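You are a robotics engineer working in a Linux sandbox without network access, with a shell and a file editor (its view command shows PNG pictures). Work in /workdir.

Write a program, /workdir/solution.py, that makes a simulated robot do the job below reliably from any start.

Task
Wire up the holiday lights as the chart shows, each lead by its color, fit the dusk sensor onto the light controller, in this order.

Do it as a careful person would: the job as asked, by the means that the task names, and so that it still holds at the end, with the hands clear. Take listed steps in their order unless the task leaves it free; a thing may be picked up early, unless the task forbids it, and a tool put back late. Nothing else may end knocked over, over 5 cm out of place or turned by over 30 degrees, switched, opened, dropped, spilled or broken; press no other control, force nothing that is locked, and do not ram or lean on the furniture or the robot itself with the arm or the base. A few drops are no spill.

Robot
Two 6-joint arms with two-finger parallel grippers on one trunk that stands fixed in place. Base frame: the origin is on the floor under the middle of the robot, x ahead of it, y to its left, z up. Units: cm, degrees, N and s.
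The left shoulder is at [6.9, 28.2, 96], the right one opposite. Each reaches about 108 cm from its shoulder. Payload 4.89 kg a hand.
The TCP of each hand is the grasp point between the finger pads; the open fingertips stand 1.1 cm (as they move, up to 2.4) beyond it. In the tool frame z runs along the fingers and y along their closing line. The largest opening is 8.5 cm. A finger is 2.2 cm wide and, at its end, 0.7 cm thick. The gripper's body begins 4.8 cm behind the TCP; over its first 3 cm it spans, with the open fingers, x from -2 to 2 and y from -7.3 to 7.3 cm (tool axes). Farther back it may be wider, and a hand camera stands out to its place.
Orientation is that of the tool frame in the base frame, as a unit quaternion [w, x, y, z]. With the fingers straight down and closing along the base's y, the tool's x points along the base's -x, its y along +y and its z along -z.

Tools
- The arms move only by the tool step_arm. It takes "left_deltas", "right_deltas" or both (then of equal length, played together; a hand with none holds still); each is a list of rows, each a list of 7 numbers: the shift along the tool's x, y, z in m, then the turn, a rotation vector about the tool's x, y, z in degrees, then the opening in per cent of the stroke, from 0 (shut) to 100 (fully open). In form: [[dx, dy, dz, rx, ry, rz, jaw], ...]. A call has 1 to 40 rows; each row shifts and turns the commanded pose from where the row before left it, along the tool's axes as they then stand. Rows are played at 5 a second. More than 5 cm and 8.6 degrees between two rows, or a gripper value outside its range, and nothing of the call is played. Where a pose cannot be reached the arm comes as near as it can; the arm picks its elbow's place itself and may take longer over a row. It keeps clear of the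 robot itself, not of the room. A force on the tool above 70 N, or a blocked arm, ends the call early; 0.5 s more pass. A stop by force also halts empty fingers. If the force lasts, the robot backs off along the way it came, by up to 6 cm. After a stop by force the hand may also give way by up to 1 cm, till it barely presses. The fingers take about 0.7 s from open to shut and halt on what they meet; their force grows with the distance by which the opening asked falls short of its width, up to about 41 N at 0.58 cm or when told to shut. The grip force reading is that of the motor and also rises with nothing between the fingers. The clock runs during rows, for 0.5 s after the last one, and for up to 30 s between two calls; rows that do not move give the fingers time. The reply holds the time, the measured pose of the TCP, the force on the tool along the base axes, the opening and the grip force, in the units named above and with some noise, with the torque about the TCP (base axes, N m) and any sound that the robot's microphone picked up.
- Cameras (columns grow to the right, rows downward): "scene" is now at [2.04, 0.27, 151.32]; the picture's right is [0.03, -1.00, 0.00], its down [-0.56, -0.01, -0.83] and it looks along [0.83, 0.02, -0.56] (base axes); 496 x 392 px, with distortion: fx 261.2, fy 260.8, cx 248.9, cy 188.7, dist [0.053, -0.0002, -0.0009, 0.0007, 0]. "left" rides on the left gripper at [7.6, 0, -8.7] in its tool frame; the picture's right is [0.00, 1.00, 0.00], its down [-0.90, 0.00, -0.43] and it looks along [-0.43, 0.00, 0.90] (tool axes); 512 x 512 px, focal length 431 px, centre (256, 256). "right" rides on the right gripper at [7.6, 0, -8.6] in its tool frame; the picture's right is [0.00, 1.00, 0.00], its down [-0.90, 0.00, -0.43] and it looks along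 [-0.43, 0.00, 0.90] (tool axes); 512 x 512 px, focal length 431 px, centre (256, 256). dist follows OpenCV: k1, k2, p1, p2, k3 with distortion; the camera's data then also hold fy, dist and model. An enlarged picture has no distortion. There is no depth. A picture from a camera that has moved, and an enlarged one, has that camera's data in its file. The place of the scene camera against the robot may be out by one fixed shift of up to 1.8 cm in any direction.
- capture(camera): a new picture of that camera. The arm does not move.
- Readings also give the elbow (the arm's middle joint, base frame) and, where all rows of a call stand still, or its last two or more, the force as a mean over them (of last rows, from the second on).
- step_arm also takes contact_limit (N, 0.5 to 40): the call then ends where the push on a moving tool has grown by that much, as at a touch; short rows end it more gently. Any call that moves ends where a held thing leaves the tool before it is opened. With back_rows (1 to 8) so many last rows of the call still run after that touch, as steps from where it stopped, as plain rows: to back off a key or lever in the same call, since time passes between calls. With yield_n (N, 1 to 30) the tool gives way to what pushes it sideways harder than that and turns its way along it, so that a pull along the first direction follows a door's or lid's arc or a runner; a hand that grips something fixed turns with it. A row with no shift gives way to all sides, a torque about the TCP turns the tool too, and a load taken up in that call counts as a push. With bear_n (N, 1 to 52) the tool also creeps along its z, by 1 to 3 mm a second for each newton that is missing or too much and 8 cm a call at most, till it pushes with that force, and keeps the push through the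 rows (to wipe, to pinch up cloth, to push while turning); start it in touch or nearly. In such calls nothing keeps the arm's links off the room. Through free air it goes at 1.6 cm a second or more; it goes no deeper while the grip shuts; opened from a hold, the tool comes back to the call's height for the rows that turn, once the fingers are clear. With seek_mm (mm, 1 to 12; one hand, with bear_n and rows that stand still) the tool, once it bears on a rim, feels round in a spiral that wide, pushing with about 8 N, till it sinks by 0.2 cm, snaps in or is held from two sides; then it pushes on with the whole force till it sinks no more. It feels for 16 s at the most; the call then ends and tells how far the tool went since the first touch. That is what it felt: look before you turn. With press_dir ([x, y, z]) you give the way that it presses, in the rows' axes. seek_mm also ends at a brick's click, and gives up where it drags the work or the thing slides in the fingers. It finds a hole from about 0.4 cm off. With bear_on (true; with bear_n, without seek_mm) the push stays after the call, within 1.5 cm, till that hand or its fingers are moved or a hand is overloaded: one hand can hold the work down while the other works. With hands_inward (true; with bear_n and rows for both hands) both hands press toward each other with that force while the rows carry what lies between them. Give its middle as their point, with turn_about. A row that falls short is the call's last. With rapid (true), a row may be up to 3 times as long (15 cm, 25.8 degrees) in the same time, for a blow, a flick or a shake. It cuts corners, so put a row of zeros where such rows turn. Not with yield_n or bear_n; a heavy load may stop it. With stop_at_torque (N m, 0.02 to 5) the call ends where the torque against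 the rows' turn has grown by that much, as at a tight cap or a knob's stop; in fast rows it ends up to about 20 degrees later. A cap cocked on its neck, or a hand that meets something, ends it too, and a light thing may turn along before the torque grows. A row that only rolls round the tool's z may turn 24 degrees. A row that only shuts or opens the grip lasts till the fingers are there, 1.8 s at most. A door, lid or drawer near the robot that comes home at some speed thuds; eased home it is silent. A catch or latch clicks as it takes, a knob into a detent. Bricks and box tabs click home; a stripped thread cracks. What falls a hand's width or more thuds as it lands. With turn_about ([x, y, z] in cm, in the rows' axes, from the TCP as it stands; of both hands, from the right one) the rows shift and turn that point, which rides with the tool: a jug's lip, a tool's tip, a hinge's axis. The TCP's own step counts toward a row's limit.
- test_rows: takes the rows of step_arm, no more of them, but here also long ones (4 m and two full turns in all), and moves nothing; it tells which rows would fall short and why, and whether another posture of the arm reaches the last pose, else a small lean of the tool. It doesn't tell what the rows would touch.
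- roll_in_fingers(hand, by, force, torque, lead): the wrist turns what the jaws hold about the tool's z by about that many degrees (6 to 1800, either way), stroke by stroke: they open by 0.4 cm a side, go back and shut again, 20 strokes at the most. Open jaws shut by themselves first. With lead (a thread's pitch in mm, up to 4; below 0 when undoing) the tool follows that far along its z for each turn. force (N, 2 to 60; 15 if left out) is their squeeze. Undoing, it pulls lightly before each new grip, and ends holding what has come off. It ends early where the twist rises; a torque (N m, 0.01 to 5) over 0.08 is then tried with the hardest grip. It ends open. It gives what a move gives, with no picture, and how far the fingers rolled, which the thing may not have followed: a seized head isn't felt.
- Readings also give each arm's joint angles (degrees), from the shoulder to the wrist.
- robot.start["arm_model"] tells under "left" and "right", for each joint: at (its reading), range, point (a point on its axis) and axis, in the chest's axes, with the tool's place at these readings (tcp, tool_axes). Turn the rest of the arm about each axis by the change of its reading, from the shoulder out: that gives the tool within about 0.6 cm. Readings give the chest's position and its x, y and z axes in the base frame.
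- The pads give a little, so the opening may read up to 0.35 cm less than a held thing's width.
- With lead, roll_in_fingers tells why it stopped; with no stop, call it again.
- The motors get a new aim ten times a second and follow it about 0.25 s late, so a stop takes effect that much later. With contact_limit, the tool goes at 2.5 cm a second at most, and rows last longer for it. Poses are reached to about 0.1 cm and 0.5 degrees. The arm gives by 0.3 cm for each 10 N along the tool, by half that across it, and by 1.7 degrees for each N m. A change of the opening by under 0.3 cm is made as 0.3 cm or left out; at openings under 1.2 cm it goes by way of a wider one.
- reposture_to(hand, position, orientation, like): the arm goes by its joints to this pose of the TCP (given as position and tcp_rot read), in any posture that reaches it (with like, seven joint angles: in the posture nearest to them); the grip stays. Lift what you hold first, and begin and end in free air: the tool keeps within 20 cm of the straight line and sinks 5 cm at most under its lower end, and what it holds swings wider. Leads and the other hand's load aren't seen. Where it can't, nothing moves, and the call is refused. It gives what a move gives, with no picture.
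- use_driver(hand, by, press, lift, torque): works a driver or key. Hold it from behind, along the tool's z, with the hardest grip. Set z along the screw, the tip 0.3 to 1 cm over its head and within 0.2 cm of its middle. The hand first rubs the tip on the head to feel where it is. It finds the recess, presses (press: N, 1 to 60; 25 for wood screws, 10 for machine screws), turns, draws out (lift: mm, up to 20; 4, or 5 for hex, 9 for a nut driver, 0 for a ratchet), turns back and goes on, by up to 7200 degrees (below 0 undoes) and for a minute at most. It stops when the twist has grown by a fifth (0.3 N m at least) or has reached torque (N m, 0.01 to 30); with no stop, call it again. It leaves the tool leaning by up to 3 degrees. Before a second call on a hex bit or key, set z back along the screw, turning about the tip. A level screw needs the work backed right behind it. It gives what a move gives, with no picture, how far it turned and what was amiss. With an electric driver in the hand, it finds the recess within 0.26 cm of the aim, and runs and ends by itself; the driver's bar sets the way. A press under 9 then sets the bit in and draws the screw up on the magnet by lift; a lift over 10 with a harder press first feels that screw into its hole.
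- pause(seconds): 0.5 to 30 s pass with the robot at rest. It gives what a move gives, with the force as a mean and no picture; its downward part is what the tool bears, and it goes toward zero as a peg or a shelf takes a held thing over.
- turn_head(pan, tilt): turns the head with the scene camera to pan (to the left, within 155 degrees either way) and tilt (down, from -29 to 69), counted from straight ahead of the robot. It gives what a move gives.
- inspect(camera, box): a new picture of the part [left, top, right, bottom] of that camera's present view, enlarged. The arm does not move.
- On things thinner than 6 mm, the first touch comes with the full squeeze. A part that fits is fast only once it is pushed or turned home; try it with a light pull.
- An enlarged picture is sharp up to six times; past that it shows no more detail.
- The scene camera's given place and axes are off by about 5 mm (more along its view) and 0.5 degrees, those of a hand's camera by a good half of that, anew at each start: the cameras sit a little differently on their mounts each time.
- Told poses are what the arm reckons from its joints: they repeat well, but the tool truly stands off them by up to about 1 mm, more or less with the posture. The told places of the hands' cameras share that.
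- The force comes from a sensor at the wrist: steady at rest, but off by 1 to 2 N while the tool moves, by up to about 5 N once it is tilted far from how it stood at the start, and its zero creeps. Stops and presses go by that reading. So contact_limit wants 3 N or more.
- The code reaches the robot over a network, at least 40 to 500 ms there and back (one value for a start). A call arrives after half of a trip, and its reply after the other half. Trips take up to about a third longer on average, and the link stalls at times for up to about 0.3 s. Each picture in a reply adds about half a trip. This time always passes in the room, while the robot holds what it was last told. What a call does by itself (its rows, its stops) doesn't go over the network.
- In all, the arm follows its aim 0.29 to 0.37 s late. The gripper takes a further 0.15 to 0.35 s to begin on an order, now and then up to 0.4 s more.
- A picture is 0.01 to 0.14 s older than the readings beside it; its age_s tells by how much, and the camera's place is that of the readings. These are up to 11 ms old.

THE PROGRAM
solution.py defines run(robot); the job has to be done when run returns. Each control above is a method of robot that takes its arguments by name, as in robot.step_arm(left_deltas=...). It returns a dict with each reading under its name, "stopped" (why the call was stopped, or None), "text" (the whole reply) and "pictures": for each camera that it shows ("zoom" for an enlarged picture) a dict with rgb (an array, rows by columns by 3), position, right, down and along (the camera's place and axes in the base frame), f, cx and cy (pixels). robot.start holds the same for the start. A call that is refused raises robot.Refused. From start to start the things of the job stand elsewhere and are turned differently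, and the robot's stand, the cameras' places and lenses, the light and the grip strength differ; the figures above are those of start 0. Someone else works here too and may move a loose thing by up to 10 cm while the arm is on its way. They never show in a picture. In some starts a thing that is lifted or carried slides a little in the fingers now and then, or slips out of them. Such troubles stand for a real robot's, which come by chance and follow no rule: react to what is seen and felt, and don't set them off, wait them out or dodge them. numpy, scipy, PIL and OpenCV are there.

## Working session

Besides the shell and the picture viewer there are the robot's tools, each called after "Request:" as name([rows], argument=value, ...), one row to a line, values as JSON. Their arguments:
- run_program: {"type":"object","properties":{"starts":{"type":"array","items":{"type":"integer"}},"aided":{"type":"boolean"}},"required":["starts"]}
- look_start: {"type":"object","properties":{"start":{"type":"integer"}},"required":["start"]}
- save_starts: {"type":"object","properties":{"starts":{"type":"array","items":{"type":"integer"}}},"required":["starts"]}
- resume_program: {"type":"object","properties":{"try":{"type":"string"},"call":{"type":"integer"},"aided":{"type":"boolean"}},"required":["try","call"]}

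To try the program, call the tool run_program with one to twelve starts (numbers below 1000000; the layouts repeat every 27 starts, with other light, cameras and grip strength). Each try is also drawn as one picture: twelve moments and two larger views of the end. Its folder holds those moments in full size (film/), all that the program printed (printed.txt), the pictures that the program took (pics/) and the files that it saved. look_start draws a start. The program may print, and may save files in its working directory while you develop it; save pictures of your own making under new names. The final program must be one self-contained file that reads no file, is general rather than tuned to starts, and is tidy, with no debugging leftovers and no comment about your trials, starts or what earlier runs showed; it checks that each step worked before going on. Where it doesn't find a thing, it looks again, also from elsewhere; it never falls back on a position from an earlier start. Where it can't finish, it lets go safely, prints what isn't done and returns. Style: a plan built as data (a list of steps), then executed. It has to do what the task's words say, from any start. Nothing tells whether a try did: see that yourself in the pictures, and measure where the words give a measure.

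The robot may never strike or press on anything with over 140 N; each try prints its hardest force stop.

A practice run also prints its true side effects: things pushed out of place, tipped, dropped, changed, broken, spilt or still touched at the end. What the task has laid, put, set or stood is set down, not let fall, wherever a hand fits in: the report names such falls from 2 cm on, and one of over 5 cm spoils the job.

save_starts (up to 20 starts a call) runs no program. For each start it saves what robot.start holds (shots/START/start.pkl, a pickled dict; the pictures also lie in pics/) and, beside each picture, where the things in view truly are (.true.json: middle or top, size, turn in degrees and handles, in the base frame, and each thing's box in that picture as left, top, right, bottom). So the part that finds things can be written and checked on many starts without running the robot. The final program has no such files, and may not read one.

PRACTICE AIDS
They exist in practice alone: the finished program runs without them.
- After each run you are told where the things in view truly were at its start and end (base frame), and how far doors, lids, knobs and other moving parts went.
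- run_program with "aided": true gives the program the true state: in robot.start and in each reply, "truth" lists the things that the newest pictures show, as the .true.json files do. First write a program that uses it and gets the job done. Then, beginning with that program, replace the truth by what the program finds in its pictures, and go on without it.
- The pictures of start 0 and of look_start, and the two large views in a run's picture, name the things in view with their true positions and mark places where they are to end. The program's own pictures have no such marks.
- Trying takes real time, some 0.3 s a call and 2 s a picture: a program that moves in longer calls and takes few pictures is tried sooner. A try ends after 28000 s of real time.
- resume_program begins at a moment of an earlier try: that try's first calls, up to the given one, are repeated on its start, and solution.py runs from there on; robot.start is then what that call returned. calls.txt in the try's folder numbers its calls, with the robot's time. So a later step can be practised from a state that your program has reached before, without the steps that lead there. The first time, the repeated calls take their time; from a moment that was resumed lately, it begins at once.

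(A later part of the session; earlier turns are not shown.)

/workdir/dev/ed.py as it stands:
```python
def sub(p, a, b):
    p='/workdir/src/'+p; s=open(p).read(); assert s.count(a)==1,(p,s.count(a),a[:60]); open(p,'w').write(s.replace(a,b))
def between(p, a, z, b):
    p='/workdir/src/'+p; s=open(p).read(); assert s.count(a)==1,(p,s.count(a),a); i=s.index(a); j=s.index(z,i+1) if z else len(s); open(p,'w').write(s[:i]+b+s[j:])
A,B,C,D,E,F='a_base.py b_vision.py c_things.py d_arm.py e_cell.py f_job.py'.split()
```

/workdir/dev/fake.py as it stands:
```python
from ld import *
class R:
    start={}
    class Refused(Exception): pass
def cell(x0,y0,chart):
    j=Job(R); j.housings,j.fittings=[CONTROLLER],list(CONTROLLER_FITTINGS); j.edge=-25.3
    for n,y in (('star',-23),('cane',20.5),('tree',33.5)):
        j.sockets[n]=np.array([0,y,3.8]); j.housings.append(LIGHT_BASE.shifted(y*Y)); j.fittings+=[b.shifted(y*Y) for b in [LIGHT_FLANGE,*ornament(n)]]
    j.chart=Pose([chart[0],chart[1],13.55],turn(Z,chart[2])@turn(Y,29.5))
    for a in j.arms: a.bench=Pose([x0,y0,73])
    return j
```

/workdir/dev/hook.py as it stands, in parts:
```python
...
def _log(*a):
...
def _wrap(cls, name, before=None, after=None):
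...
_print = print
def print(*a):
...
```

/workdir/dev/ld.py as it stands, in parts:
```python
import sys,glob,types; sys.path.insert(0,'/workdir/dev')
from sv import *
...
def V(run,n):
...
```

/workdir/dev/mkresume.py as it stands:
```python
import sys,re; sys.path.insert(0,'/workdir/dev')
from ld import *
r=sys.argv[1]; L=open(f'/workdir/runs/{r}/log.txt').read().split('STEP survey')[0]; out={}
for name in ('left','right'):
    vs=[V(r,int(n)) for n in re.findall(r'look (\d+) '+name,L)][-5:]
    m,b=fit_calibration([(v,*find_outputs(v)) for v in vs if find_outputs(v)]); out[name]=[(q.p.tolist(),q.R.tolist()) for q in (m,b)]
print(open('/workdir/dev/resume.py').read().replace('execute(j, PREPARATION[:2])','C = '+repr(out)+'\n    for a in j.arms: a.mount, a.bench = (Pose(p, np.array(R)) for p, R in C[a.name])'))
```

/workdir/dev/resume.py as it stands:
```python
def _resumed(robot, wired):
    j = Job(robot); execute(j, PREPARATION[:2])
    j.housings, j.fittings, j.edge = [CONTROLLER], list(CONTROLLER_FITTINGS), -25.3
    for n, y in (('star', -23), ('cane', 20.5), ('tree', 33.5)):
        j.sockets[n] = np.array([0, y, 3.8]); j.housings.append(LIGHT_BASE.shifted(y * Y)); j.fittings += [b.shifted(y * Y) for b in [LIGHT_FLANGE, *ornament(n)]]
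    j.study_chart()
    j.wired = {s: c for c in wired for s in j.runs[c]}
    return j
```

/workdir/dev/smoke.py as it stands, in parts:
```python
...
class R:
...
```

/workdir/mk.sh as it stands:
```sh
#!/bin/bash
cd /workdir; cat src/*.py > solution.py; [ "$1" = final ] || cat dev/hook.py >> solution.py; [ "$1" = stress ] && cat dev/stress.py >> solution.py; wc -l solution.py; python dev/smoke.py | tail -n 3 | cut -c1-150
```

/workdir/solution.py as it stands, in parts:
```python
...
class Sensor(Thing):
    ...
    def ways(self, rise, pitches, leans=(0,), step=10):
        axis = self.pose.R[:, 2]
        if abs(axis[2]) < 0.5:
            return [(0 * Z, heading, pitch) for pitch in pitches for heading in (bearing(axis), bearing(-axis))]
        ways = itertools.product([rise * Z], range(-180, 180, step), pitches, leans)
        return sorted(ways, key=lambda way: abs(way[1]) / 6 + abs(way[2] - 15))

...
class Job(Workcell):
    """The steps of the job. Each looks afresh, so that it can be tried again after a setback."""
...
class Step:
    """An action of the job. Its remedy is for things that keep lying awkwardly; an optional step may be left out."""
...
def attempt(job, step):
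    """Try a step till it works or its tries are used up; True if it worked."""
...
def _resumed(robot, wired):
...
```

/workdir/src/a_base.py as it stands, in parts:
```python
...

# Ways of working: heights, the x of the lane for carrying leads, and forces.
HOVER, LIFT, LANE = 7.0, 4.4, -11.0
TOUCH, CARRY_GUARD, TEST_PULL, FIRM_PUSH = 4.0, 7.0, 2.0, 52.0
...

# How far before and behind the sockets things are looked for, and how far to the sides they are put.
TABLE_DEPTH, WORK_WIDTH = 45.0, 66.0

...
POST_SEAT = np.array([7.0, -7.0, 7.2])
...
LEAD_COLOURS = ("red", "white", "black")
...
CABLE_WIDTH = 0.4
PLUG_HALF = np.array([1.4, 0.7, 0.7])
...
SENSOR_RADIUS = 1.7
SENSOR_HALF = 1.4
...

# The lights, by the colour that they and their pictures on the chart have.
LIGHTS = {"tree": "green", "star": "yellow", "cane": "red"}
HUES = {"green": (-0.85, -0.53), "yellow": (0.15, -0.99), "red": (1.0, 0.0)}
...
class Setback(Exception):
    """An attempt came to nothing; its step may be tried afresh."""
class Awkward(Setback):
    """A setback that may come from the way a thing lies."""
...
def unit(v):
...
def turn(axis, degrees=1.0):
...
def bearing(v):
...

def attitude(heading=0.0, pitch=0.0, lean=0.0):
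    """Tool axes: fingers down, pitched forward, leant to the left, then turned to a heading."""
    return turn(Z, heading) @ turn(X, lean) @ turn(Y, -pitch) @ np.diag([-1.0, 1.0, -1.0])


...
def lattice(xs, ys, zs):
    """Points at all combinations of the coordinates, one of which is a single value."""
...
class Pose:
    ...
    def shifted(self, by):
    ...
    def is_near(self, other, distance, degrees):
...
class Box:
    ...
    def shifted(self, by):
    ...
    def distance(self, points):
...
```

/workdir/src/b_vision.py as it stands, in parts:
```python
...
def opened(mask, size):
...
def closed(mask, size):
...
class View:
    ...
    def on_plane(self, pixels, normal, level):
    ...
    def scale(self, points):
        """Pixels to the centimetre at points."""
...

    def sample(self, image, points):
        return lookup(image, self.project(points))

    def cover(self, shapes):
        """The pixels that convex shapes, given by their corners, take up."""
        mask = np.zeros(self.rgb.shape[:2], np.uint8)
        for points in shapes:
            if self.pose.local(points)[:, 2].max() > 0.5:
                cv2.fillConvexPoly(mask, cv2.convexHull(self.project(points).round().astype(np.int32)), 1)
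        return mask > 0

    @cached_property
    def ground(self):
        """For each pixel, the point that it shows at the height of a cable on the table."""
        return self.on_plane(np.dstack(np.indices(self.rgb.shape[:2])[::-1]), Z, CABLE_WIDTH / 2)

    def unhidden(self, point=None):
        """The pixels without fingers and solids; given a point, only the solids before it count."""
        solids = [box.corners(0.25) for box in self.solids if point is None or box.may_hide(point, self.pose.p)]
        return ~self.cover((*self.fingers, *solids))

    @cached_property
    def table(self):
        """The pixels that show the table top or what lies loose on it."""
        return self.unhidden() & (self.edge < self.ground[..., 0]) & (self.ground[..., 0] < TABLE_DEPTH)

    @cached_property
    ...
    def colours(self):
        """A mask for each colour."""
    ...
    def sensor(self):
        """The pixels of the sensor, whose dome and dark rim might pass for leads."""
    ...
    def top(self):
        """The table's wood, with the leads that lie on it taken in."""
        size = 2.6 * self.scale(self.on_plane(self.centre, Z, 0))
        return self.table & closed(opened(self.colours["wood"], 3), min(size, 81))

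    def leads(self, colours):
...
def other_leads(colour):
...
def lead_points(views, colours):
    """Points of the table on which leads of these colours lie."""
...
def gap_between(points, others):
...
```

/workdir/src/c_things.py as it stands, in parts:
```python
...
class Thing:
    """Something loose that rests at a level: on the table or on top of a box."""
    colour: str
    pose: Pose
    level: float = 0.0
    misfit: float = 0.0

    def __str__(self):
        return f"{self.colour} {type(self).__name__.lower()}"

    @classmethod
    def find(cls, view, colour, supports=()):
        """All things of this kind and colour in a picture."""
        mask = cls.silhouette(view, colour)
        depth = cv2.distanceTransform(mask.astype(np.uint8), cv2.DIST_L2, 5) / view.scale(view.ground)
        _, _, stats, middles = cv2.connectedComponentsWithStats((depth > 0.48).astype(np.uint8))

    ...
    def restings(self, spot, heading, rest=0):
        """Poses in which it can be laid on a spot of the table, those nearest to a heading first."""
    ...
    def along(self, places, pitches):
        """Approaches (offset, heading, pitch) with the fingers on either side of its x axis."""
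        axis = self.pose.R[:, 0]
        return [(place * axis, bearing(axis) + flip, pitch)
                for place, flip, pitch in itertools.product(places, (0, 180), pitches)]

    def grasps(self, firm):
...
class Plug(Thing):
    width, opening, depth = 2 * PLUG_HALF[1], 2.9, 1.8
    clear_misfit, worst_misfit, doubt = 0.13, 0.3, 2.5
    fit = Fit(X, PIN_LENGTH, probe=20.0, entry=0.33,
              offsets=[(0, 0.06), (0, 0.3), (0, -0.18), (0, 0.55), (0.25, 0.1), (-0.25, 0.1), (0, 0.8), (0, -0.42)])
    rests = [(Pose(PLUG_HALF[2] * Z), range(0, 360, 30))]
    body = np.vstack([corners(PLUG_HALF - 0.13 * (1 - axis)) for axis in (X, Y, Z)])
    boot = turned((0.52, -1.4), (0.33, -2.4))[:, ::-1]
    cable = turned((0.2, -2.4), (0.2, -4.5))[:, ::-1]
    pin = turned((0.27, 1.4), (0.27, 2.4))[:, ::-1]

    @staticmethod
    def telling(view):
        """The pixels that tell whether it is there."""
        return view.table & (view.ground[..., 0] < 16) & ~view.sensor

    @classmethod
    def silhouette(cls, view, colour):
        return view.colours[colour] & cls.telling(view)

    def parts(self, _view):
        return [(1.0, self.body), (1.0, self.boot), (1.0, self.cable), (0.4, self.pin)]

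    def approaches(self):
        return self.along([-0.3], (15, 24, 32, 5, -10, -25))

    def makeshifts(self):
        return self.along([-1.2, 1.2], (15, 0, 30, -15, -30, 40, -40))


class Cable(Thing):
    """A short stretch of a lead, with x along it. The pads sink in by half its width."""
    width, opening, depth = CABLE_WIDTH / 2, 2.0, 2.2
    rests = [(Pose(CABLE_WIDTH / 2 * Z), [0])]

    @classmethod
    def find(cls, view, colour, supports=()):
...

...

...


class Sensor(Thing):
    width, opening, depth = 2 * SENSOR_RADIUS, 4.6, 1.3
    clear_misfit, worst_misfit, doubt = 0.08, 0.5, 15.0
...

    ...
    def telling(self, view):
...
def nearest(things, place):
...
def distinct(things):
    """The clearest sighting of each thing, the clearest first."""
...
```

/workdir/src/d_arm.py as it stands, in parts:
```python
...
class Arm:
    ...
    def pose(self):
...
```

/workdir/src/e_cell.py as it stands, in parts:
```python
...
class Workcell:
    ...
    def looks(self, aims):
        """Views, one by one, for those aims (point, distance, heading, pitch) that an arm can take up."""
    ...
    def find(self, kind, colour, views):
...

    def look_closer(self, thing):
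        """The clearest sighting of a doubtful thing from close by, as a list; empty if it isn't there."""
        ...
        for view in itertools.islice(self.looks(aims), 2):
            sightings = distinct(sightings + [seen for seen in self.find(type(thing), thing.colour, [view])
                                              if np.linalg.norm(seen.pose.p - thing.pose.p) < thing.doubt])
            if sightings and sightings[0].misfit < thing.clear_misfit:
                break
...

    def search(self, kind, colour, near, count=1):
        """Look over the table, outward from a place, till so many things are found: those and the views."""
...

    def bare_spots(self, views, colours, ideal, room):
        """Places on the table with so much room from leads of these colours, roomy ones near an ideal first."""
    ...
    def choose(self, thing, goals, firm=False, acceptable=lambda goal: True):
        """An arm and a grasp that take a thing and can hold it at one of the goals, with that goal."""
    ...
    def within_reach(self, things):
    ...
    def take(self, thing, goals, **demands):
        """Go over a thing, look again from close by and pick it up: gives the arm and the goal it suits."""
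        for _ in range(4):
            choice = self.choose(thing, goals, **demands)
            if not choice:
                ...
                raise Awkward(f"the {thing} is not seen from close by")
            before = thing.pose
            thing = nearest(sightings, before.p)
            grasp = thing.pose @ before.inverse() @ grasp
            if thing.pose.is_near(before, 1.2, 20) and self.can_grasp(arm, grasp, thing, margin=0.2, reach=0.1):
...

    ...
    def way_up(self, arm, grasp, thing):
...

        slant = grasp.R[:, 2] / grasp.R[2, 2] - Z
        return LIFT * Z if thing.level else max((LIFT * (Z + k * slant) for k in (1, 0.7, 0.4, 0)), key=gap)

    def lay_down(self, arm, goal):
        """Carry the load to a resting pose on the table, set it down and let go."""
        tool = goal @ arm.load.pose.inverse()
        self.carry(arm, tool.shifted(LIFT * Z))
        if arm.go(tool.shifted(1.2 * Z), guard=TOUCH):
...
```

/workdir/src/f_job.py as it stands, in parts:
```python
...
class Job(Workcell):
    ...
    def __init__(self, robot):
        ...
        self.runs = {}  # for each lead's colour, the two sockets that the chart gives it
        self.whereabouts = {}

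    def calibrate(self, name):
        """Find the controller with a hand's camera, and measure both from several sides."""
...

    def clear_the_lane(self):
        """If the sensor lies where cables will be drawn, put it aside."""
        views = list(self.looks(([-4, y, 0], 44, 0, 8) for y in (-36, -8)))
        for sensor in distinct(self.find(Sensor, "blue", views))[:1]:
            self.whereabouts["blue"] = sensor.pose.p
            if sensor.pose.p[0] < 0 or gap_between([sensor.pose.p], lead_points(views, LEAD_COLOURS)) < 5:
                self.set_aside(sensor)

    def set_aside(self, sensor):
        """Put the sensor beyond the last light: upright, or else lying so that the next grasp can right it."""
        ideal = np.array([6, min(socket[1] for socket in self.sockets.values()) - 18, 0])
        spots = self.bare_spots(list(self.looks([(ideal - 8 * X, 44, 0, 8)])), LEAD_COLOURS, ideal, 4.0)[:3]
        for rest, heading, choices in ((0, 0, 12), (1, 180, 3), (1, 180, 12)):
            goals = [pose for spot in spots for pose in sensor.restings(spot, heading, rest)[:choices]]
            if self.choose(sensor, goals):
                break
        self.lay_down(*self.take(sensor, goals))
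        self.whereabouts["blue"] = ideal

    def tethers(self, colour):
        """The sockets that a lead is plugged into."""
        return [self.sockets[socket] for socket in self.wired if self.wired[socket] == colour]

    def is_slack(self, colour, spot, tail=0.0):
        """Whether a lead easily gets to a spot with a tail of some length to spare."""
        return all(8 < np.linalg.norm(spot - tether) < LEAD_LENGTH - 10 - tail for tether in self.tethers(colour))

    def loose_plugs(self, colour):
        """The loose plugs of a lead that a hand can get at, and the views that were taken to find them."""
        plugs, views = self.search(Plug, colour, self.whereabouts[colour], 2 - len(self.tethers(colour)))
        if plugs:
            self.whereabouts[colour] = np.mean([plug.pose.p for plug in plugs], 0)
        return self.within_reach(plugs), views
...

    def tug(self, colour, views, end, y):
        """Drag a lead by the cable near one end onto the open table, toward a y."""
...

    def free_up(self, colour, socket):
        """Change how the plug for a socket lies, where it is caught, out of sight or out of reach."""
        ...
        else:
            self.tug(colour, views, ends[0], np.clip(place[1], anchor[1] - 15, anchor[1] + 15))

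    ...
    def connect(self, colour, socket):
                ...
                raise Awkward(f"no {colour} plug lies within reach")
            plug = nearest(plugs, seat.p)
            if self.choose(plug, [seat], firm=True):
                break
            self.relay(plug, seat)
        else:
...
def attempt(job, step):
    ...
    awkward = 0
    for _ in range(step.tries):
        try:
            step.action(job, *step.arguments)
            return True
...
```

View /workdir/pics/a.png

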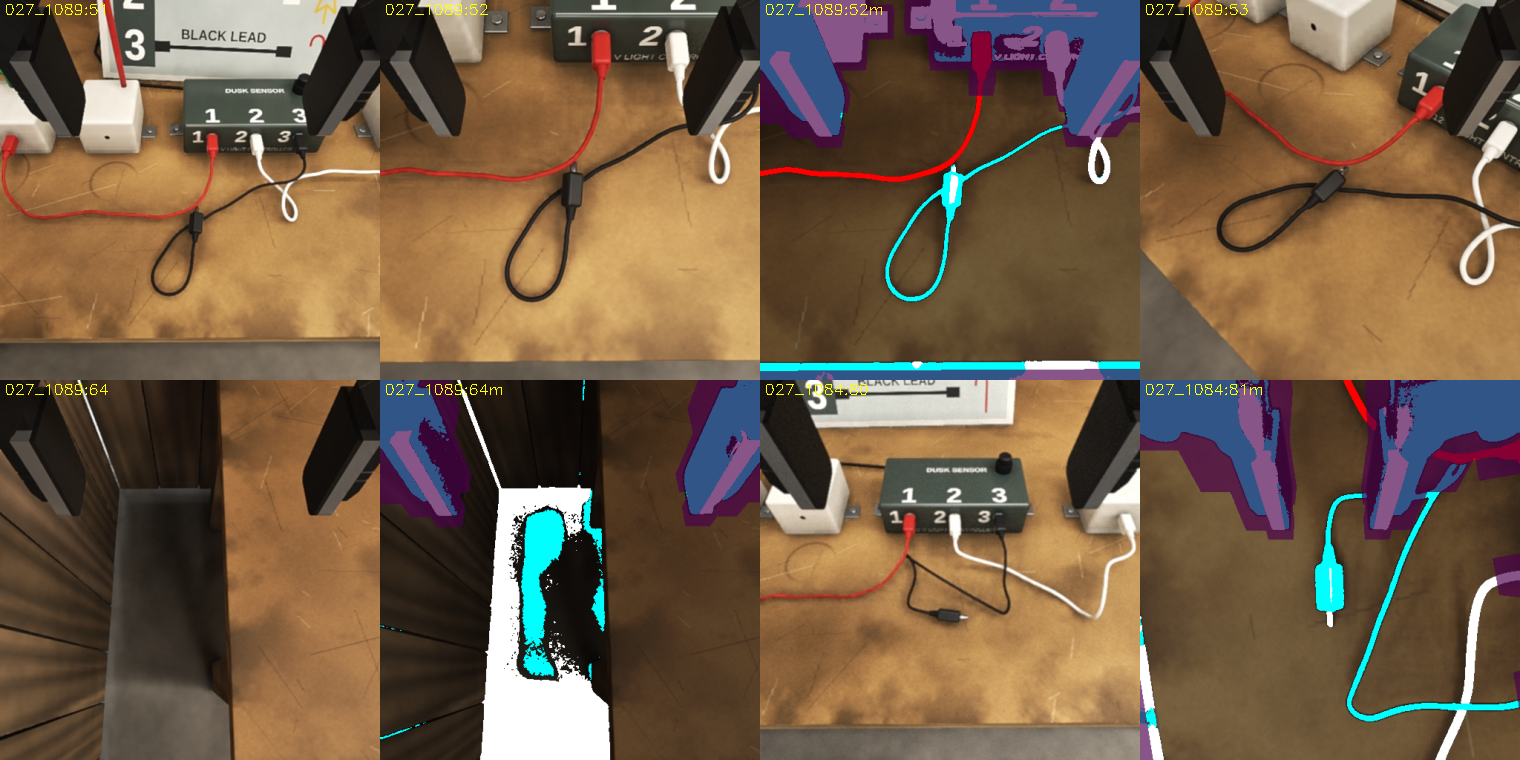

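```bash
cd /workdir; cp -r src /tmp/src_before_tilt; cat > /tmp/e1.py <<'EOF'
from ed import *
# vision
sub(B,'''    def sample(self, image, points):''','''    @cached_property
    def table_scale(self):
        return min(self.scale(self.on_plane(self.centre, Z, 0)), 31)

    def sample(self, image, points):''')
sub(B,'''        size = 2.6 * self.scale(self.on_plane(self.centre, Z, 0))
        return self.table & closed(opened(self.colours["wood"], 3), min(size, 81))
''','''        return self.table & closed(opened(self.colours["wood"], 3), 2.6 * self.table_scale)

    @cached_property
    def amid_wood(self):
        """The pixels with mostly wood round them, unlike the floor beyond the table's ends."""
        votes = self.table * (self.colours["wood"] - 0.6)
        return cv2.blur(votes, (int(10 * self.table_scale),) * 2) > 0
''')
sub(C,'''        return view.colours[colour] & cls.telling(view)
''','''        """Its colour, with the glints in it."""
        own = view.colours[colour] & view.amid_wood & cls.telling(view)
        return own | closed(own, 1.4 * view.table_scale) & view.colours["white"]
''')
# tilt
sub(C,'''    misfit: float = 0.0

    def __str__''','''    misfit: float = 0.0
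    triangulated: bool = False

    def __str__''')
sub(C,'''        return [(place * axis, bearing(axis) + flip, pitch)
                for place, flip, pitch in itertools.product(places, (0, 180), pitches)]
''','''        return [(place * axis, bearing(ahead), pitch + elevation(ahead))
                for place, ahead, pitch in itertools.product(places, (axis, -axis), pitches)]
''')
sub(A,'''def attitude(''','''def elevation(v):
    return np.degrees(np.arcsin(unit(v)[2]))


def attitude(''')
sub(C,'''    def parts(self, _view):''','''    def triangulate(self, sightings):
        """Its pose in space, from eyes and the level plugs that it looks like from there."""
        rays = [unit(seen.pose.p - eye) for eye, seen in sightings]
        across = [np.eye(3) - np.outer(ray, ray) for ray in rays]
        place = np.linalg.solve(sum(across), sum(side @ eye for side, (eye, _) in zip(across, sightings)))
        axes = np.array([seen.pose.R[:, 0] for _, seen in sightings])
        axis = np.linalg.svd(unit(np.cross(rays, axes)))[2][-1]
        axis = axis * np.sign(axis @ axes.sum(0))
        return replace(self, pose=Pose(place, turn(Z, bearing(axis)) @ turn(Y, -elevation(axis))), triangulated=True)

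    def parts(self, _view):''')
sub(E,'''            before = thing.pose
            thing = nearest(sightings, before.p)
''','''            before, seen = thing.pose, nearest(sightings, thing.pose.p)
            if not (thing.triangulated and seen.pose.is_near(before, 1.8, 180)):
                thing = seen
''')
sub(E,'''    def search(self, kind, colour, near, count=1):''','''    def look_round(self, plug):
        """Look at a plug from several sides, since its cable may hold it tilted."""
        heading, sightings = bearing(plug.pose.R[:, 0]), []
        for view in self.looks((plug.pose.p, 24, *way) for way in ((heading + 90, 15), (0, -20), (heading - 90, 15))):
            sightings += [(view.pose.p, seen) for seen in self.find_again(plug, view)[:1]]
        if len(sightings) < 2:
            return plug
        tilted = plug.triangulate(sightings)
        return tilted if abs(elevation(tilted.pose.R[:, 0])) > 6 or tilted.pose.p[2] > plug.pose.p[2] + 0.3 else plug

    def search(self, kind, colour, near, count=1):''')
sub(E,'''    def look_closer(self, thing):''','''    def find_again(self, thing, view):
        return [seen for seen in self.find(type(thing), thing.colour, [view])
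                if np.linalg.norm(seen.pose.p - thing.pose.p) < thing.doubt]

    def look_closer(self, thing):''')
sub(E,'''            sightings = distinct(sightings + [seen for seen in self.find(type(thing), thing.colour, [view])
                                              if np.linalg.norm(seen.pose.p - thing.pose.p) < thing.doubt])
''','''            sightings = distinct(sightings + self.find_again(thing, view))
''')
sub(F,'''            plug = nearest(plugs, seat.p)
''','''            plug = nearest(plugs, seat.p)
            if self.wary:
                plug = self.look_round(plug)
''')
sub(F,'''        self.whereabouts = {}
''','''        self.whereabouts = {}
        self.wary = False  # whether the step in hand has met a setback
''')
sub(F,'''    for _ in range(step.tries):
        try:
''','''    for tried in range(step.tries):
        job.wary = tried > 0
        try:
''')
# low lift for cables
sub(A,"HOVER, LIFT, LANE = 7.0, 4.4, -11.0","HOVER, LANE = 7.0, -11.0")
sub(A,"Ways of working: heights, the x","Ways of working: the distance for hovering, the x")
sub(C,"    width, opening, depth = 2 * PLUG_HALF[1], 2.9, 1.8","    width, opening, depth, lift = 2 * PLUG_HALF[1], 2.9, 1.8, 4.4")
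sub(C,"    width, opening, depth = CABLE_WIDTH / 2, 2.0, 2.2","    width, opening, depth, lift = CABLE_WIDTH / 2, 2.0, 2.2, 1.5")
sub(C,"    width, opening, depth = 2 * SENSOR_RADIUS, 4.6, 1.3","    width, opening, depth, lift = 2 * SENSOR_RADIUS, 4.6, 1.3, 4.4")
sub(E,"        return LIFT * Z if thing.level else max((LIFT * (Z + k * slant) for k in (1, 0.7, 0.4, 0)), key=gap)",
      "        return max((thing.lift * (Z + k * slant) for k in (1, 0.7, 0.4, 0)), key=gap)")
sub(E,"        slant = grasp.R[:, 2] / grasp.R[2, 2] - Z\n","        slant = 0 if thing.level else grasp.R[:, 2] / grasp.R[2, 2] - Z\n")
sub(E,"tool.shifted(LIFT * Z)","tool.shifted(arm.load.lift * Z)")
between(F,"    def tug(self","    def free_up(self",'''    def tug(self, colour, views, end):
        """Drag one end of a lead a little way onto the open table, by the cable behind it."""
        stretches = self.within_reach(distinct(self.find(Cable, colour, views)))
        if not stretches:
            raise Setback(f"no stretch of the {colour} lead lies free")
        stretch = nearest(stretches, end)
        axis, tail = stretch.pose.R[:, 0], stretch.pose.p - end
        ideal = stretch.pose.p + 12 * np.sign(axis @ tail) * axis
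        ideal[0] = np.clip(ideal[0], self.edge + 7, LANE + 4)
        views = views + list(self.looks([(ideal, 46, 0, 8)]))
        spots = [spot for spot in self.bare_spots(views, other_leads(colour), ideal, 2.0)
                 if np.linalg.norm(spot - stretch.pose.p) > 6 and self.is_slack(colour, spot, np.linalg.norm(tail))]
        goals = [pose for spot in spots[:20] for pose in stretch.restings(spot, bearing(axis))]
        self.lay_down(*self.take(stretch, goals))
        self.whereabouts[colour] = ideal

''')
sub(F,"self.tug(colour, views, ends[0], np.clip(place[1], anchor[1] - 15, anchor[1] + 15))","self.tug(colour, views, ends[0])")
# sensor
between(F,"    def clear_the_lane(self","    def tethers(self",'''    def clear_the_lane(self):
        """If the sensor lies where cables will be drawn, put it aside."""
        for _ in range(6):
            views = list(self.looks(([-4, y, 0], 44, 0, 8) for y in (-38, -8)))
            sensors = distinct(self.find(Sensor, "blue", views))
            if not sensors:
                return
            self.whereabouts["blue"] = place = sensors[0].pose.p
            if place[0] > 0 and gap_between([place], lead_points(views, LEAD_COLOURS)) > 4:
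                return
            self.set_aside(sensors[0])

    def set_aside(self, sensor):
        """Stand the sensor beyond the last light. Where no one grasp does that, turn it on the open table."""
        aside = np.array([6, min(socket[1] for socket in self.sockets.values()) - 18, 0])
        in_the_open = np.array([LANE - 1, aside[1] - 6, 0])
        views = list(self.looks([((aside + in_the_open) / 2, 44, 0, 8)]))

        def leads_on(pose):
            laid = replace(sensor, pose=pose, level=0.0)
            return rest == UPRIGHT or self.choose(laid, sensor.restings(pose.p * (1, 1, 0), 0, rest - 1))

        for ideal, rest in [(aside, UPRIGHT)] + [(in_the_open, rest) for rest in (UPRIGHT, LYING, UPSIDE_DOWN)]:
            spots = self.bare_spots(views, LEAD_COLOURS, ideal, 4.5)[:3]
            goals = [pose for spot in spots for pose in sensor.restings(spot, 0, rest)]
            if self.choose(sensor, goals, acceptable=leads_on):
                break
        arm, goal = self.take(sensor, goals, acceptable=leads_on)
        self.whereabouts["blue"] = goal.p
        self.lay_down(arm, goal)

''')
sub(A,'''
# The lights, by''','''UPRIGHT, LYING, UPSIDE_DOWN = range(3)

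# The lights, by''')
sub(F,'''        for _ in range(4):
            if not sensor.on_post''','''        for _ in range(5):
            if not sensor.on_post''')
EOF
cd dev; PYTHONPATH=. python /tmp/e1.py; cd ..; ./mk.sh; cat > /tmp/t5.py <<'EOF'
import sys,time; sys.path.insert(0,'/workdir/dev')
from ld import *
np.set_printoptions(precision=2,suppress=True)
def s(t): return f"{t.pose.p} hd{bearing(t.pose.R[:,0]):.0f} el{elevation(t.pose.R[:,0]):.0f} mis{t.misfit:.2f}"
for ns in ((2,3,4),(3,4),(5,6)):
    S=[(v.pose.p,nearest(Plug.find(v,'white'),np.array([-11,-6,0]))) for v in (V('028_start1087',n) for n in ns)]
    print(s(S[0][1].triangulate(S)))
for r,ns in (('027_start1089',(51,52,53,64)),('027_start1084',(80,81)),('026_start1048',range(53,67))):
    for n in ns:
        v=V(r,n); t=time.time(); print(r,n,[s(t) for t in Plug.find(v,'black')],round(time.time()-t,2))
EOF
python /tmp/t5.py
```

```text
1632 solution.py
undefined set() unused set()
Not done: calibrate the left hand; calibrate the right hand; survey the bench; m
[-11.82  -6.68   1.2 ] hd49 el-20 mis0.11
[-11.84  -6.63   1.28] hd48 el-20 mis0.11
[-11.72  -6.51   1.22] hd48 el-16 mis0.12
027_start1089 51 ['[-11.66   8.31   0.7 ] hd-7 el0 mis0.16'] 0.37
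027_start1089 52 ['[-11.88   8.31   0.7 ] hd-6 el0 mis0.16'] 0.34
027_start1089 53 ['[-11.73   8.54   0.7 ] hd-4 el0 mis0.13'] 0.31
027_start1089 64 [] 0.03
027_start1084 80 ['[-13.14   0.82   0.7 ] hd-100 el0 mis0.06'] 0.36
027_start1084 81 ['[-13.28   0.83   0.7 ] hd-98 el0 mis0.10'] 0.36
026_start1048 53 ['[-2.03  6.05  0.7 ] hd-22 el0 mis0.25'] 0.39
026_start1048 54 [] 0.03
026_start1048 55 [] 0.03
026_start1048 56 ['[  7.03 -75.12   0.7 ] hd161 el0 mis0.27'] 0.75
026_start1048 57 [] 0.03
026_start1048 58 [] 1.16
026_start1048 59 [] 0.36
026_start1048 60 [] 0.03
026_start1048 61 ['[-11.69 -17.54   0.7 ] hd-54 el0 mis0.07'] 0.34
026_start1048 62 [] 0.03
026_start1048 63 [] 0.03
026_start1048 64 ['[-18.21  75.16   0.7 ] hd-6 el0 mis0.26'] 1.95
026_start1048 65 ['[-5.76 75.56  0.7 ] hd177 el0 mis0.26'] 0.41
026_start1048 66 [] 0.03
```

```bash
cd /workdir; cat > /tmp/e1.py <<'EOF'
from ed import *
sub(B,'''
    @cached_property
    def amid_wood(self):
        """The pixels with mostly wood round them, unlike the floor beyond the table's ends."""
        votes = self.table * (self.colours["wood"] - 0.6)
        return cv2.blur(votes, (int(10 * self.table_scale),) * 2) > 0
''','')
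sub(C," & view.amid_wood","")
sub(B,'''        return self.unhidden() & (self.edge < self.ground[..., 0]) & (self.ground[..., 0] < TABLE_DEPTH)
''','''        x, y, _ = np.moveaxis(self.ground, -1, 0)
        return self.unhidden() & (self.edge < x) & (x < TABLE_DEPTH) & (np.abs(y) < TABLE_WIDTH)
''')
sub(A,'''# How far before and behind the sockets things are looked for, and how far to the sides they are put.
TABLE_DEPTH, WORK_WIDTH = 45.0, 66.0''','''# How far from the middle socket things are looked for, along x and y, and how far along y they are put.
TABLE_DEPTH, TABLE_WIDTH, WORK_WIDTH = 45.0, 73.0, 66.0''')
EOF
cd dev; PYTHONPATH=. python /tmp/e1.py; cd ..; ./mk.sh; cat > /tmp/t6.py <<'EOF'
import sys,time; sys.path.insert(0,'/workdir/dev')
from fake import *
np.set_printoptions(precision=1,suppress=True)
seats = [Pose(POST_SEAT + SENSOR_HALF * Z, turn(Z, spin)) for spin in sorted(range(-165, 181, 15), key=abs)]
rng=np.random.default_rng(int(sys.argv[1]))
def sim(j,s):
    hops=[]
    j.looks=lambda aims: []
    def spots(views,c,ideal,room):
        P=lattice(np.arange(j.edge + 5, 14, 1.5), np.arange(-66, 67, 2.0), 0).reshape(-1, 3)
        r=np.minimum(np.linalg.norm((P-cur[0].pose.p)[:,:2],axis=1)-2.5, np.min([b.distance(P) for b in j.housings],0)-1)
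        o=np.argsort(np.linalg.norm(P - ideal, axis=1) - 5 * np.minimum(r, room + 2)); return P[o][r[o]>room]
    j.bare_spots=spots; cur=[s]
    def take(t,goals,**k):
        c=j.choose(t,goals,**k)
        if not c: raise Awkward('x')
        return c[0],c[2]
    j.take=take
    def lay(arm,goal): cur[0]=Sensor('blue',goal); hops.append(f"{goal.p[0]:.0f}:{goal.R[2,2]:.0f}")
    j.lay_down=lay
    for _ in range(5):
        if j.choose(cur[0],seats,firm=True): return True,hops
        try: j.set_aside(cur[0])
        except Awkward: return False,hops
    return False,hops
n=ok=0
for k in range(70):
    x0,y0=rng.choice([83,83,83,88]),rng.choice([0,5,10,-10,-20]); j=cell(x0,y0,(rng.uniform(27,32),rng.uniform(-12,0),rng.uniform(-14,14)))
    rest=rng.choice([0,1,1,2]); p=np.array([rng.uniform(-15,16),rng.uniform(-48,-4),0]); lev=0
    for b in j.housings:
        if b.distance(p+3*Z)<-0.5: lev=b.top
    r=Sensor.rests[rest][0]; h=rng.uniform(-180,180); s=Sensor('blue',Pose(p+lev*Z+r.p,turn(Z,h)@r.R),lev)
    if min(b.distance(s.pose.p) for b in j.solids)<(1.39 if lev else 1.8): continue
    t=time.time(); good,hops=sim(j,s); n+=1; ok+=good
    if not good or len(hops)>2 or time.time()-t>8: print(good,x0,y0,rest,s.pose.p,round(h),hops,round(time.time()-t,1))
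print(ok,n)
EOF
python /tmp/t6.py 1 > /tmp/o1 & python /tmp/t6.py 2 > /tmp/o2; wait; cat /tmp/o1 /tmp/o2
```

```text
1627 solution.py
undefined set() unused set()
Not done: calibrate the left hand; calibrate the right hand; survey the bench; m
True 88 -20 2 [ 12.7 -29.4   1.4] 32 ['-11:-1', '-16:0', '7:1'] 3.9
False 83 -10 1 [ 11.9 -20.2   1.7] 112 [] 0.1
True 83 -20 2 [ -2.  -18.7   1.4] -16 ['-11:-1', '-16:0', '7:1'] 2.5
False 83 10 1 [ 15.1 -13.9   1.7] 105 [] 0.0
True 83 -20 2 [  7.7 -39.7   1.4] -39 ['-11:-1', '-16:0', '7:1'] 2.5
False 83 -10 1 [-5.6 -4.   1.7] -86 [] 0.2
False 83 -20 1 [ -1.7 -17.9   1.7] -124 [] 0.1
True 83 -20 2 [  4.2 -37.    1.4] -36 ['-11:-1', '-16:0', '7:1'] 2.5
False 83 10 1 [-3.9 -6.4  1.7] 112 [] 0.2
True 83 10 2 [ -5.7 -12.2   1.4] -12 ['-11:-1', '-16:0', '7:1'] 1.8
57 62
False 88 5 1 [ -2.4 -25.3   1.7] 34 [] 0.1
False 83 -20 1 [  6.  -26.3   8.7] 149 [] 0.1
False 88 -10 0 [ 14.1 -20.8   1.4] -123 [] 9.4
False 83 5 1 [ 13.5 -26.8   1.7] 57 [] 0.1
False 88 -20 0 [  7.8 -20.3   8.4] -176 [] 12.0
False 83 10 1 [ -2.6 -25.    1.7] -63 [] 0.2
True 88 -10 2 [  6.4 -43.4   1.4] 13 ['-11:-1', '-16:0', '7:1'] 3.2
50 56
```

```bash
cd /workdir; cat > /tmp/e1.py <<'EOF'
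from ed import *
sub(C,"            return [(0 * Z, heading, pitch) for pitch in pitches for heading in (bearing(axis), bearing(-axis))]",
      "            return [(min(rise, 0.6) * Z, bearing(ahead), pitch) for pitch in pitches for ahead in (axis, -axis)]")
EOF
cd dev; PYTHONPATH=. python /tmp/e1.py; cd ..; cat >> dev/hook.py <<'EOF'
_wrap(Workcell, 'look_round', after=lambda s, r, *a: r.triangulated and _log('SETBACK tilted', r.pose.p, round(elevation(r.pose.R[:, 0]))))
EOF
cat > /tmp/x.py <<'EOF'
def _run(robot):
    job = _resumed(robot, ['white', 'red'])
    job.wired['output 3'] = 'black'; job.whereabouts['black'] = np.array([-10., 0, 0])
    _print(attempt(job, Step('x', Job.connect, ('black', 'cane'), 7, Job.free_up)))
EOF
./mk.sh; python dev/mkresume.py 027_start1084 >> solution.py; cat /tmp/x.py >> solution.py; grep -n 'look 46' runs/027_start1084/log.txt; grep capture runs/027_start1084/calls.txt | sed -n 46p;  grep capture runs/027_start1083/calls.txt | sed -n '44p;103p'; grep capture runs/026_start1021/calls.txt | sed -n 92p
```

```text
1628 solution.py
undefined set() unused set()
Not done: calibrate the left hand; calibrate the right hand; survey the bench; m
304:[596]   look 46 right
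235 596.3 s capture
262 671.2 s capture
621 1536.9 s capture
480 1338.2 s capture
```

Request:
resume_program(try="027_start1084", call=235, aided=true)

```text
start 1084: the program ran to its end; ended at 757 s after 63 calls; force stops 0; side effects: none; picture: runs/029_start1084/film.png
truly, at the start (base frame, cm): red lead middle [62.4, -7.3, 73.3]; red plug middle [75.5, -2.9, 73.7], turned -118.0 degrees; red plug middle [66.2, -20.6, 73.7], turned -118.0 degrees; white lead middle [61.0, 20.7, 73.3]; white plug middle [73.2, 27.3, 73.7], turned -108.0 degrees; white plug middle [67.1, 8.3, 73.7], turned -108.0 degrees; black lead middle [67.8, -30.6, 73.3]; black plug middle [76.9, -18.2, 73.7], turned -90.0 degrees; black plug middle [76.9, -38.2, 73.7], turned -90.0 degrees; light controller middle [88.0, -10.0, 77.2], turned -90.0 degrees; dusk sensor middle [78.4, -30.8, 74.4], turned -146.0 degrees
truly, at the end (base frame, cm): red lead middle [74.3, 10.5, 74.4]; red plug middle [81.6, -4.0, 76.8], turned -90.0 degrees; white lead middle [74.3, -22.7, 75.8]; white plug middle [81.5, -10.1, 76.8], turned -88.0 degrees; black lead middle [74.8, -1.2, 75.0]; black plug middle [81.6, 10.5, 76.8], turned -90.0 degrees; light controller middle [88.0, -10.0, 77.2], turned -90.0 degrees; wiring chart middle [119.0, -0.3, 86.3], turned -88.0 degrees
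True
```

```bash
cd /workdir; grep -v '    \. ' runs/029_start1084/log.txt | cut -c1-140 | head -70
```

```text
[606]   look 1 left
[609]   look 2 left
[609]    found black plug [-12.3    5.99   0.7 ] hd-128 up1 mis0.12 | true [-12.63   5.93   1.32] hd-118 tilt60
[609]  take black plug [-12.3    5.99   0.7 ] hd-128 up1 mis0.12
[616]   look 3 left
[616]    found black plug [-13.14   5.47   0.7 ] hd-115 up1 mis0.19 | true [-12.63   5.93   1.32] hd-118 tilt60
[628]  took left hold [-0.29 -0.    2.19] goal [-1.4 20.5  3.8] 0
[638]  push [-4.4 20.5  3.8]
[638]   look 4 left
[638]    INHAND black plug err [-0.54  0.02  0.75] tilt59 yaw-90.0
[657]  push_home False  [-47.4   2.1   8.8]
[661] SETBACK the black plug did not go home
[661] PRINT x: the black plug did not go home
[661]  let_go
[689]   look 5 left
[689]    found black plug [-12.2    6.34   0.7 ] hd-131 up1 mis0.11 | true [-12.63   6.33   1.52] hd-107 tilt53
[692]   look 6 left
[692]    found black plug [-12.08   5.85   0.7 ] hd-153 up1 mis0.09 | true [-12.63   6.33   1.52] hd-107 tilt53
[695]   look 7 left
[695]    found black plug [-12.47   6.32   0.7 ] hd-118 up1 mis0.12 | true [-12.63   6.33   1.52] hd-107 tilt53
[704]   look 8 right
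[704]    found black plug [-13.25   6.8    0.7 ] hd-88 up1 mis0.06 | true [-12.63   6.39   1.51] hd-107 tilt53
[704] SETBACK tilted [-12.61   6.32   1.54] -35
[704]  take black plug [-12.61   6.32   1.54] hd-116 up1 mis0.11
[715]   look 9 right
[715]    found black plug [-12.55   6.4    0.7 ] hd-118 up1 mis0.16 | true [-12.63   6.39   1.51] hd-107 tilt53
[727]  took right hold [-0.33  0.    1.9 ] goal [-1.4 20.5  3.8] 0
[738]  push [-4.4 20.5  3.8]
[738]   look 10 right
[738]    INHAND black plug err [-0.02  0.06 -0.05] tilt89 yaw-90.0
[751]  push_home True snap [ 3.9  0.4 -0.3]
```

```bash
cd /workdir; ./mk.sh stress
```

```text
1660 solution.py
undefined set() unused set()
Not done: calibrate the left hand; calibrate the right hand; survey the bench; m
```

Request:
run_program(starts=[1083,1084,1087,1088,1089,1092,1094,1095])

```text
start 1083: the program ran to its end; ended at 819 s after 315 calls; force stops 0; side effects: none; picture: runs/030_start1083/film.png
truly, at the start (base frame, cm): red lead middle [63.2, -1.3, 73.3]; red plug middle [73.7, 6.1, 73.7], turned -97.0 degrees; red plug middle [71.2, -13.8, 73.7], turned -97.0 degrees; white lead middle [65.1, 27.1, 73.3]; white plug middle [77.6, 33.1, 73.7], turned -111.0 degrees; white plug middle [70.5, 14.3, 73.7], turned -111.0 degrees; black lead middle [57.6, -26.0, 72.7]; black plug middle [62.8, -13.2, 73.7], turned -69.0 degrees; black plug middle [70.1, -31.9, 73.7], turned -69.0 degrees; light controller middle [88.0, 0.0, 77.2], turned -90.0 degrees; dusk sensor middle [77.6, -23.9, 74.4], turned 126.0 degrees
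truly, at the end (base frame, cm): red lead middle [73.6, 20.4, 75.1]; red plug middle [81.6, 33.5, 76.8], turned -90.0 degrees; red plug middle [81.6, 6.0, 76.8], turned -90.0 degrees; white lead middle [73.4, -10.0, 76.5]; white plug middle [81.6, -23.0, 76.8], turned -91.0 degrees; white plug middle [81.6, 0.0, 76.8], turned -90.0 degrees; black lead middle [74.3, 9.1, 74.9]; black plug middle [81.5, -6.0, 76.8], turned -91.0 degrees; black plug middle [81.6, 20.5, 76.8], turned -90.0 degrees; light controller middle [88.0, 0.0, 77.2], turned -90.0 degrees
Done.

start 1084: the program ran to its end; ended at 722 s after 298 calls; force stops 0; side effects: none; picture: runs/030_start1084/film.png
truly, at the start (base frame, cm): red lead middle [62.4, -7.3, 73.3]; red plug middle [75.5, -2.9, 73.7], turned -118.0 degrees; red plug middle [66.2, -20.6, 73.7], turned -118.0 degrees; white lead middle [61.0, 20.7, 73.3]; white plug middle [73.2, 27.3, 73.7], turned -108.0 degrees; white plug middle [67.1, 8.3, 73.7], turned -108.0 degrees; black lead middle [67.8, -30.6, 73.3]; black plug middle [76.9, -18.2, 73.7], turned -90.0 degrees; black plug middle [76.9, -38.2, 73.7], turned -90.0 degrees; light controller middle [88.0, -10.0, 77.2], turned -90.0 degrees; dusk sensor middle [78.4, -30.8, 74.4], turned -146.0 degrees
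truly, at the end (base frame, cm): red lead middle [73.7, 9.7, 75.2]; red plug middle [81.6, 23.5, 76.8], turned -90.0 degrees; white lead middle [74.3, -23.2, 75.6]; white plug middle [81.6, -33.0, 76.8], turned -91.0 degrees; black lead middle [74.1, -1.4, 75.2]; light controller middle [88.0, -10.0, 77.2], turned -90.0 degrees
Done.

start 1087: the program ran to its end; ended at 1026 s after 466 calls; force stops 0; side effects: hl sensor tipped; picture: runs/030_start1087/film.png
truly, at the start (base frame, cm): red lead middle [66.3, -4.0, 73.3]; red plug middle [74.4, 7.2, 73.7], turned -82.0 degrees; red plug middle [77.1, -12.7, 73.7], turned -82.0 degrees; white lead middle [67.3, 27.8, 73.3]; white plug middle [77.5, 37.1, 73.7], turned -94.0 degrees; white plug middle [76.1, 17.2, 73.7], turned -94.0 degrees; black lead middle [56.3, -26.1, 72.7]; black plug middle [65.3, -15.7, 73.7], turned -88.0 degrees; black plug middle [66.1, -35.7, 73.7], turned -88.0 degrees; light controller middle [88.0, 0.0, 77.2], turned -90.0 degrees; dusk sensor middle [79.6, -40.5, 74.4], turned 139.0 degrees
truly, at the end (base frame, cm): 
Not done: fit the dusk sensor

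start 1088: the program ran to its end; ended at 852 s after 332 calls; force stops 0; side effects: none; picture: runs/030_start1088/film.png
truly, at the start (base frame, cm): red lead middle [69.1, 6.3, 73.3]; red plug middle [81.3, 12.8, 73.7], turned -108.0 degrees; red plug middle [75.0, -6.2, 73.7], turned -108.0 degrees; white lead middle [68.4, 27.9, 73.3]; white plug middle [74.1, 40.5, 73.7], turned -71.0 degrees; white plug middle [80.7, 21.7, 73.7], turned -71.0 degrees; black lead middle [79.0, -21.6, 73.3]; black plug middle [86.4, -9.9, 73.7], turned -79.0 degrees; black plug middle [90.4, -29.5, 73.7], turned -79.0 degrees; light controller middle [93.0, 5.0, 77.2], turned -90.0 degrees
truly, at the end (base frame, cm): red lead middle [78.7, 24.8, 75.2]; white lead middle [81.6, -3.2, 76.3]; white plug middle [86.5, -17.9, 76.7], turned -92.0 degrees; white plug middle [86.6, 5.0, 76.8], turned -90.0 degrees; black lead middle [79.7, 14.1, 74.6]; black plug middle [86.5, -1.0, 76.8], turned -91.0 degrees; light controller middle [93.0, 5.0, 77.2], turned -90.0 degrees
Done.

start 1089: the program ran to its end; ended at 858 s after 349 calls; force stops 0; side effects: none; picture: runs/030_start1089/film.png
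truly, at the start (base frame, cm): red lead middle [66.4, 9.0, 73.3]; red plug middle [78.4, 15.8, 73.7], turned -107.0 degrees; red plug middle [72.6, -3.3, 73.7], turned -107.0 degrees; white lead middle [64.3, 18.8, 73.4]; white plug middle [72.6, 29.9, 73.7], turned -83.0 degrees; white plug middle [75.1, 10.0, 73.7], turned -84.0 degrees; black lead middle [66.2, -24.3, 73.3]; black plug middle [73.0, -12.3, 73.7], turned -76.0 degrees; black plug middle [77.9, -31.7, 73.7], turned -76.0 degrees; light controller middle [88.0, 5.0, 77.2], turned -90.0 degrees
truly, at the end (base frame, cm): red lead middle [73.7, 24.7, 75.2]; red plug middle [81.6, 38.5, 76.8], turned -90.0 degrees; red plug middle [81.6, 11.0, 76.8], turned -90.0 degrees; white lead middle [79.5, -3.4, 77.2]; white plug middle [81.6, -18.0, 76.8], turned -91.0 degrees; white plug middle [81.6, 4.9, 76.8], turned -89.0 degrees; black lead middle [74.2, 13.9, 74.8]; black plug middle [81.2, -1.0, 76.9], turned -91.0 degrees; black plug middle [81.6, 25.5, 76.8], turned -90.0 degrees; light controller middle [88.0, 5.0, 77.2], turned -90.0 degrees
Done.

start 1092: the program ran to its end; ended at 738 s after 317 calls; force stops 0; side effects: none; picture: runs/030_start1092/film.png
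truly, at the start (base frame, cm): red lead middle [73.1, 4.2, 73.3]; red plug middle [83.5, 13.4, 73.7], turned -95.0 degrees; red plug middle [81.8, -6.5, 73.7], turned -95.0 degrees; white lead middle [66.3, 37.4, 73.3]; white plug middle [77.9, 44.9, 73.7], turned -103.0 degrees; white plug middle [73.4, 25.5, 73.7], turned -103.0 degrees; black lead middle [69.8, -19.9, 73.3]; black plug middle [79.8, -10.4, 73.7], turned -93.0 degrees; black plug middle [78.9, -30.4, 73.7], turned -93.0 degrees; light controller middle [93.0, 5.0, 77.2], turned -90.0 degrees
truly, at the end (base frame, cm): red lead middle [78.7, 24.7, 75.2]; white lead middle [80.7, -9.7, 74.8]; white plug middle [86.6, -18.0, 76.8], turned -90.0 degrees; white plug middle [86.6, 4.9, 76.8], turned -89.0 degrees; black lead middle [79.8, 14.2, 74.7]; black plug middle [86.6, -1.0, 76.8], turned -91.0 degrees; light controller middle [93.0, 5.0, 77.2], turned -90.0 degrees
Done.

start 1094: the program ran to its end; ended at 628 s after 271 calls; force stops 0; side effects: hl sensor tipped; picture: runs/030_start1094/film.png
truly, at the start (base frame, cm): red lead middle [63.9, -7.6, 73.3]; red plug middle [77.2, -3.8, 73.7], turned -120.0 degrees; red plug middle [67.1, -21.1, 73.7], turned -120.0 degrees; white lead middle [60.8, 18.5, 73.2]; white plug middle [71.6, 27.2, 73.7], turned -97.0 degrees; white plug middle [69.0, 7.3, 73.7], turned -97.0 degrees; black lead middle [62.3, -38.4, 73.3]; black plug middle [70.6, -27.4, 73.7], turned -83.0 degrees; black plug middle [72.9, -47.3, 73.7], turned -83.0 degrees; light controller middle [88.0, -10.0, 77.2], turned -90.0 degrees
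truly, at the end (base frame, cm): red lead middle [73.8, 9.6, 74.8]; red plug middle [81.5, 23.5, 76.7], turned -90.0 degrees; white lead middle [75.4, -19.1, 76.6]; white plug middle [81.6, -32.9, 76.8], turned -92.0 degrees; black lead middle [74.5, -0.9, 74.9]; black plug middle [81.5, 10.5, 76.7], turned -90.0 degrees; light controller middle [88.0, -10.0, 77.2], turned -90.0 degrees
Not done: fit the dusk sensor

start 1095: the program ran to its end; ended at 719 s after 277 calls; force stops 0; side effects: none; picture: runs/030_start1095/film.png
truly, at the start (base frame, cm): red lead middle [68.0, -0.7, 73.3]; red plug middle [78.6, 8.3, 73.7], turned -96.0 degrees; red plug middle [76.5, -11.6, 73.7], turned -96.0 degrees; white lead middle [60.1, 28.0, 73.2]; white plug middle [73.4, 32.0, 73.7], turned -120.0 degrees; white plug middle [63.5, 14.6, 73.7], turned -120.0 degrees; black lead middle [66.0, -37.1, 73.3]; black plug middle [69.5, -23.7, 73.7], turned -61.0 degrees; black plug middle [79.3, -41.2, 73.7], turned -61.0 degrees; light controller middle [88.0, -5.0, 77.2], turned -90.0 degrees
truly, at the end (base frame, cm): red lead middle [73.7, 14.7, 75.2]; red plug middle [81.6, 28.5, 76.8], turned -90.0 degrees; red plug middle [81.6, 1.0, 76.8], turned -91.0 degrees; white lead middle [74.4, -19.1, 75.0]; white plug middle [81.5, -28.0, 76.8], turned -91.0 degrees; white plug middle [81.5, -5.1, 76.8], turned -89.0 degrees; black lead middle [74.4, 4.0, 74.7]; black plug middle [81.6, -11.0, 76.8], turned -91.0 degrees; light controller middle [88.0, -5.0, 77.2], turned -90.0 degrees
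Done.
```

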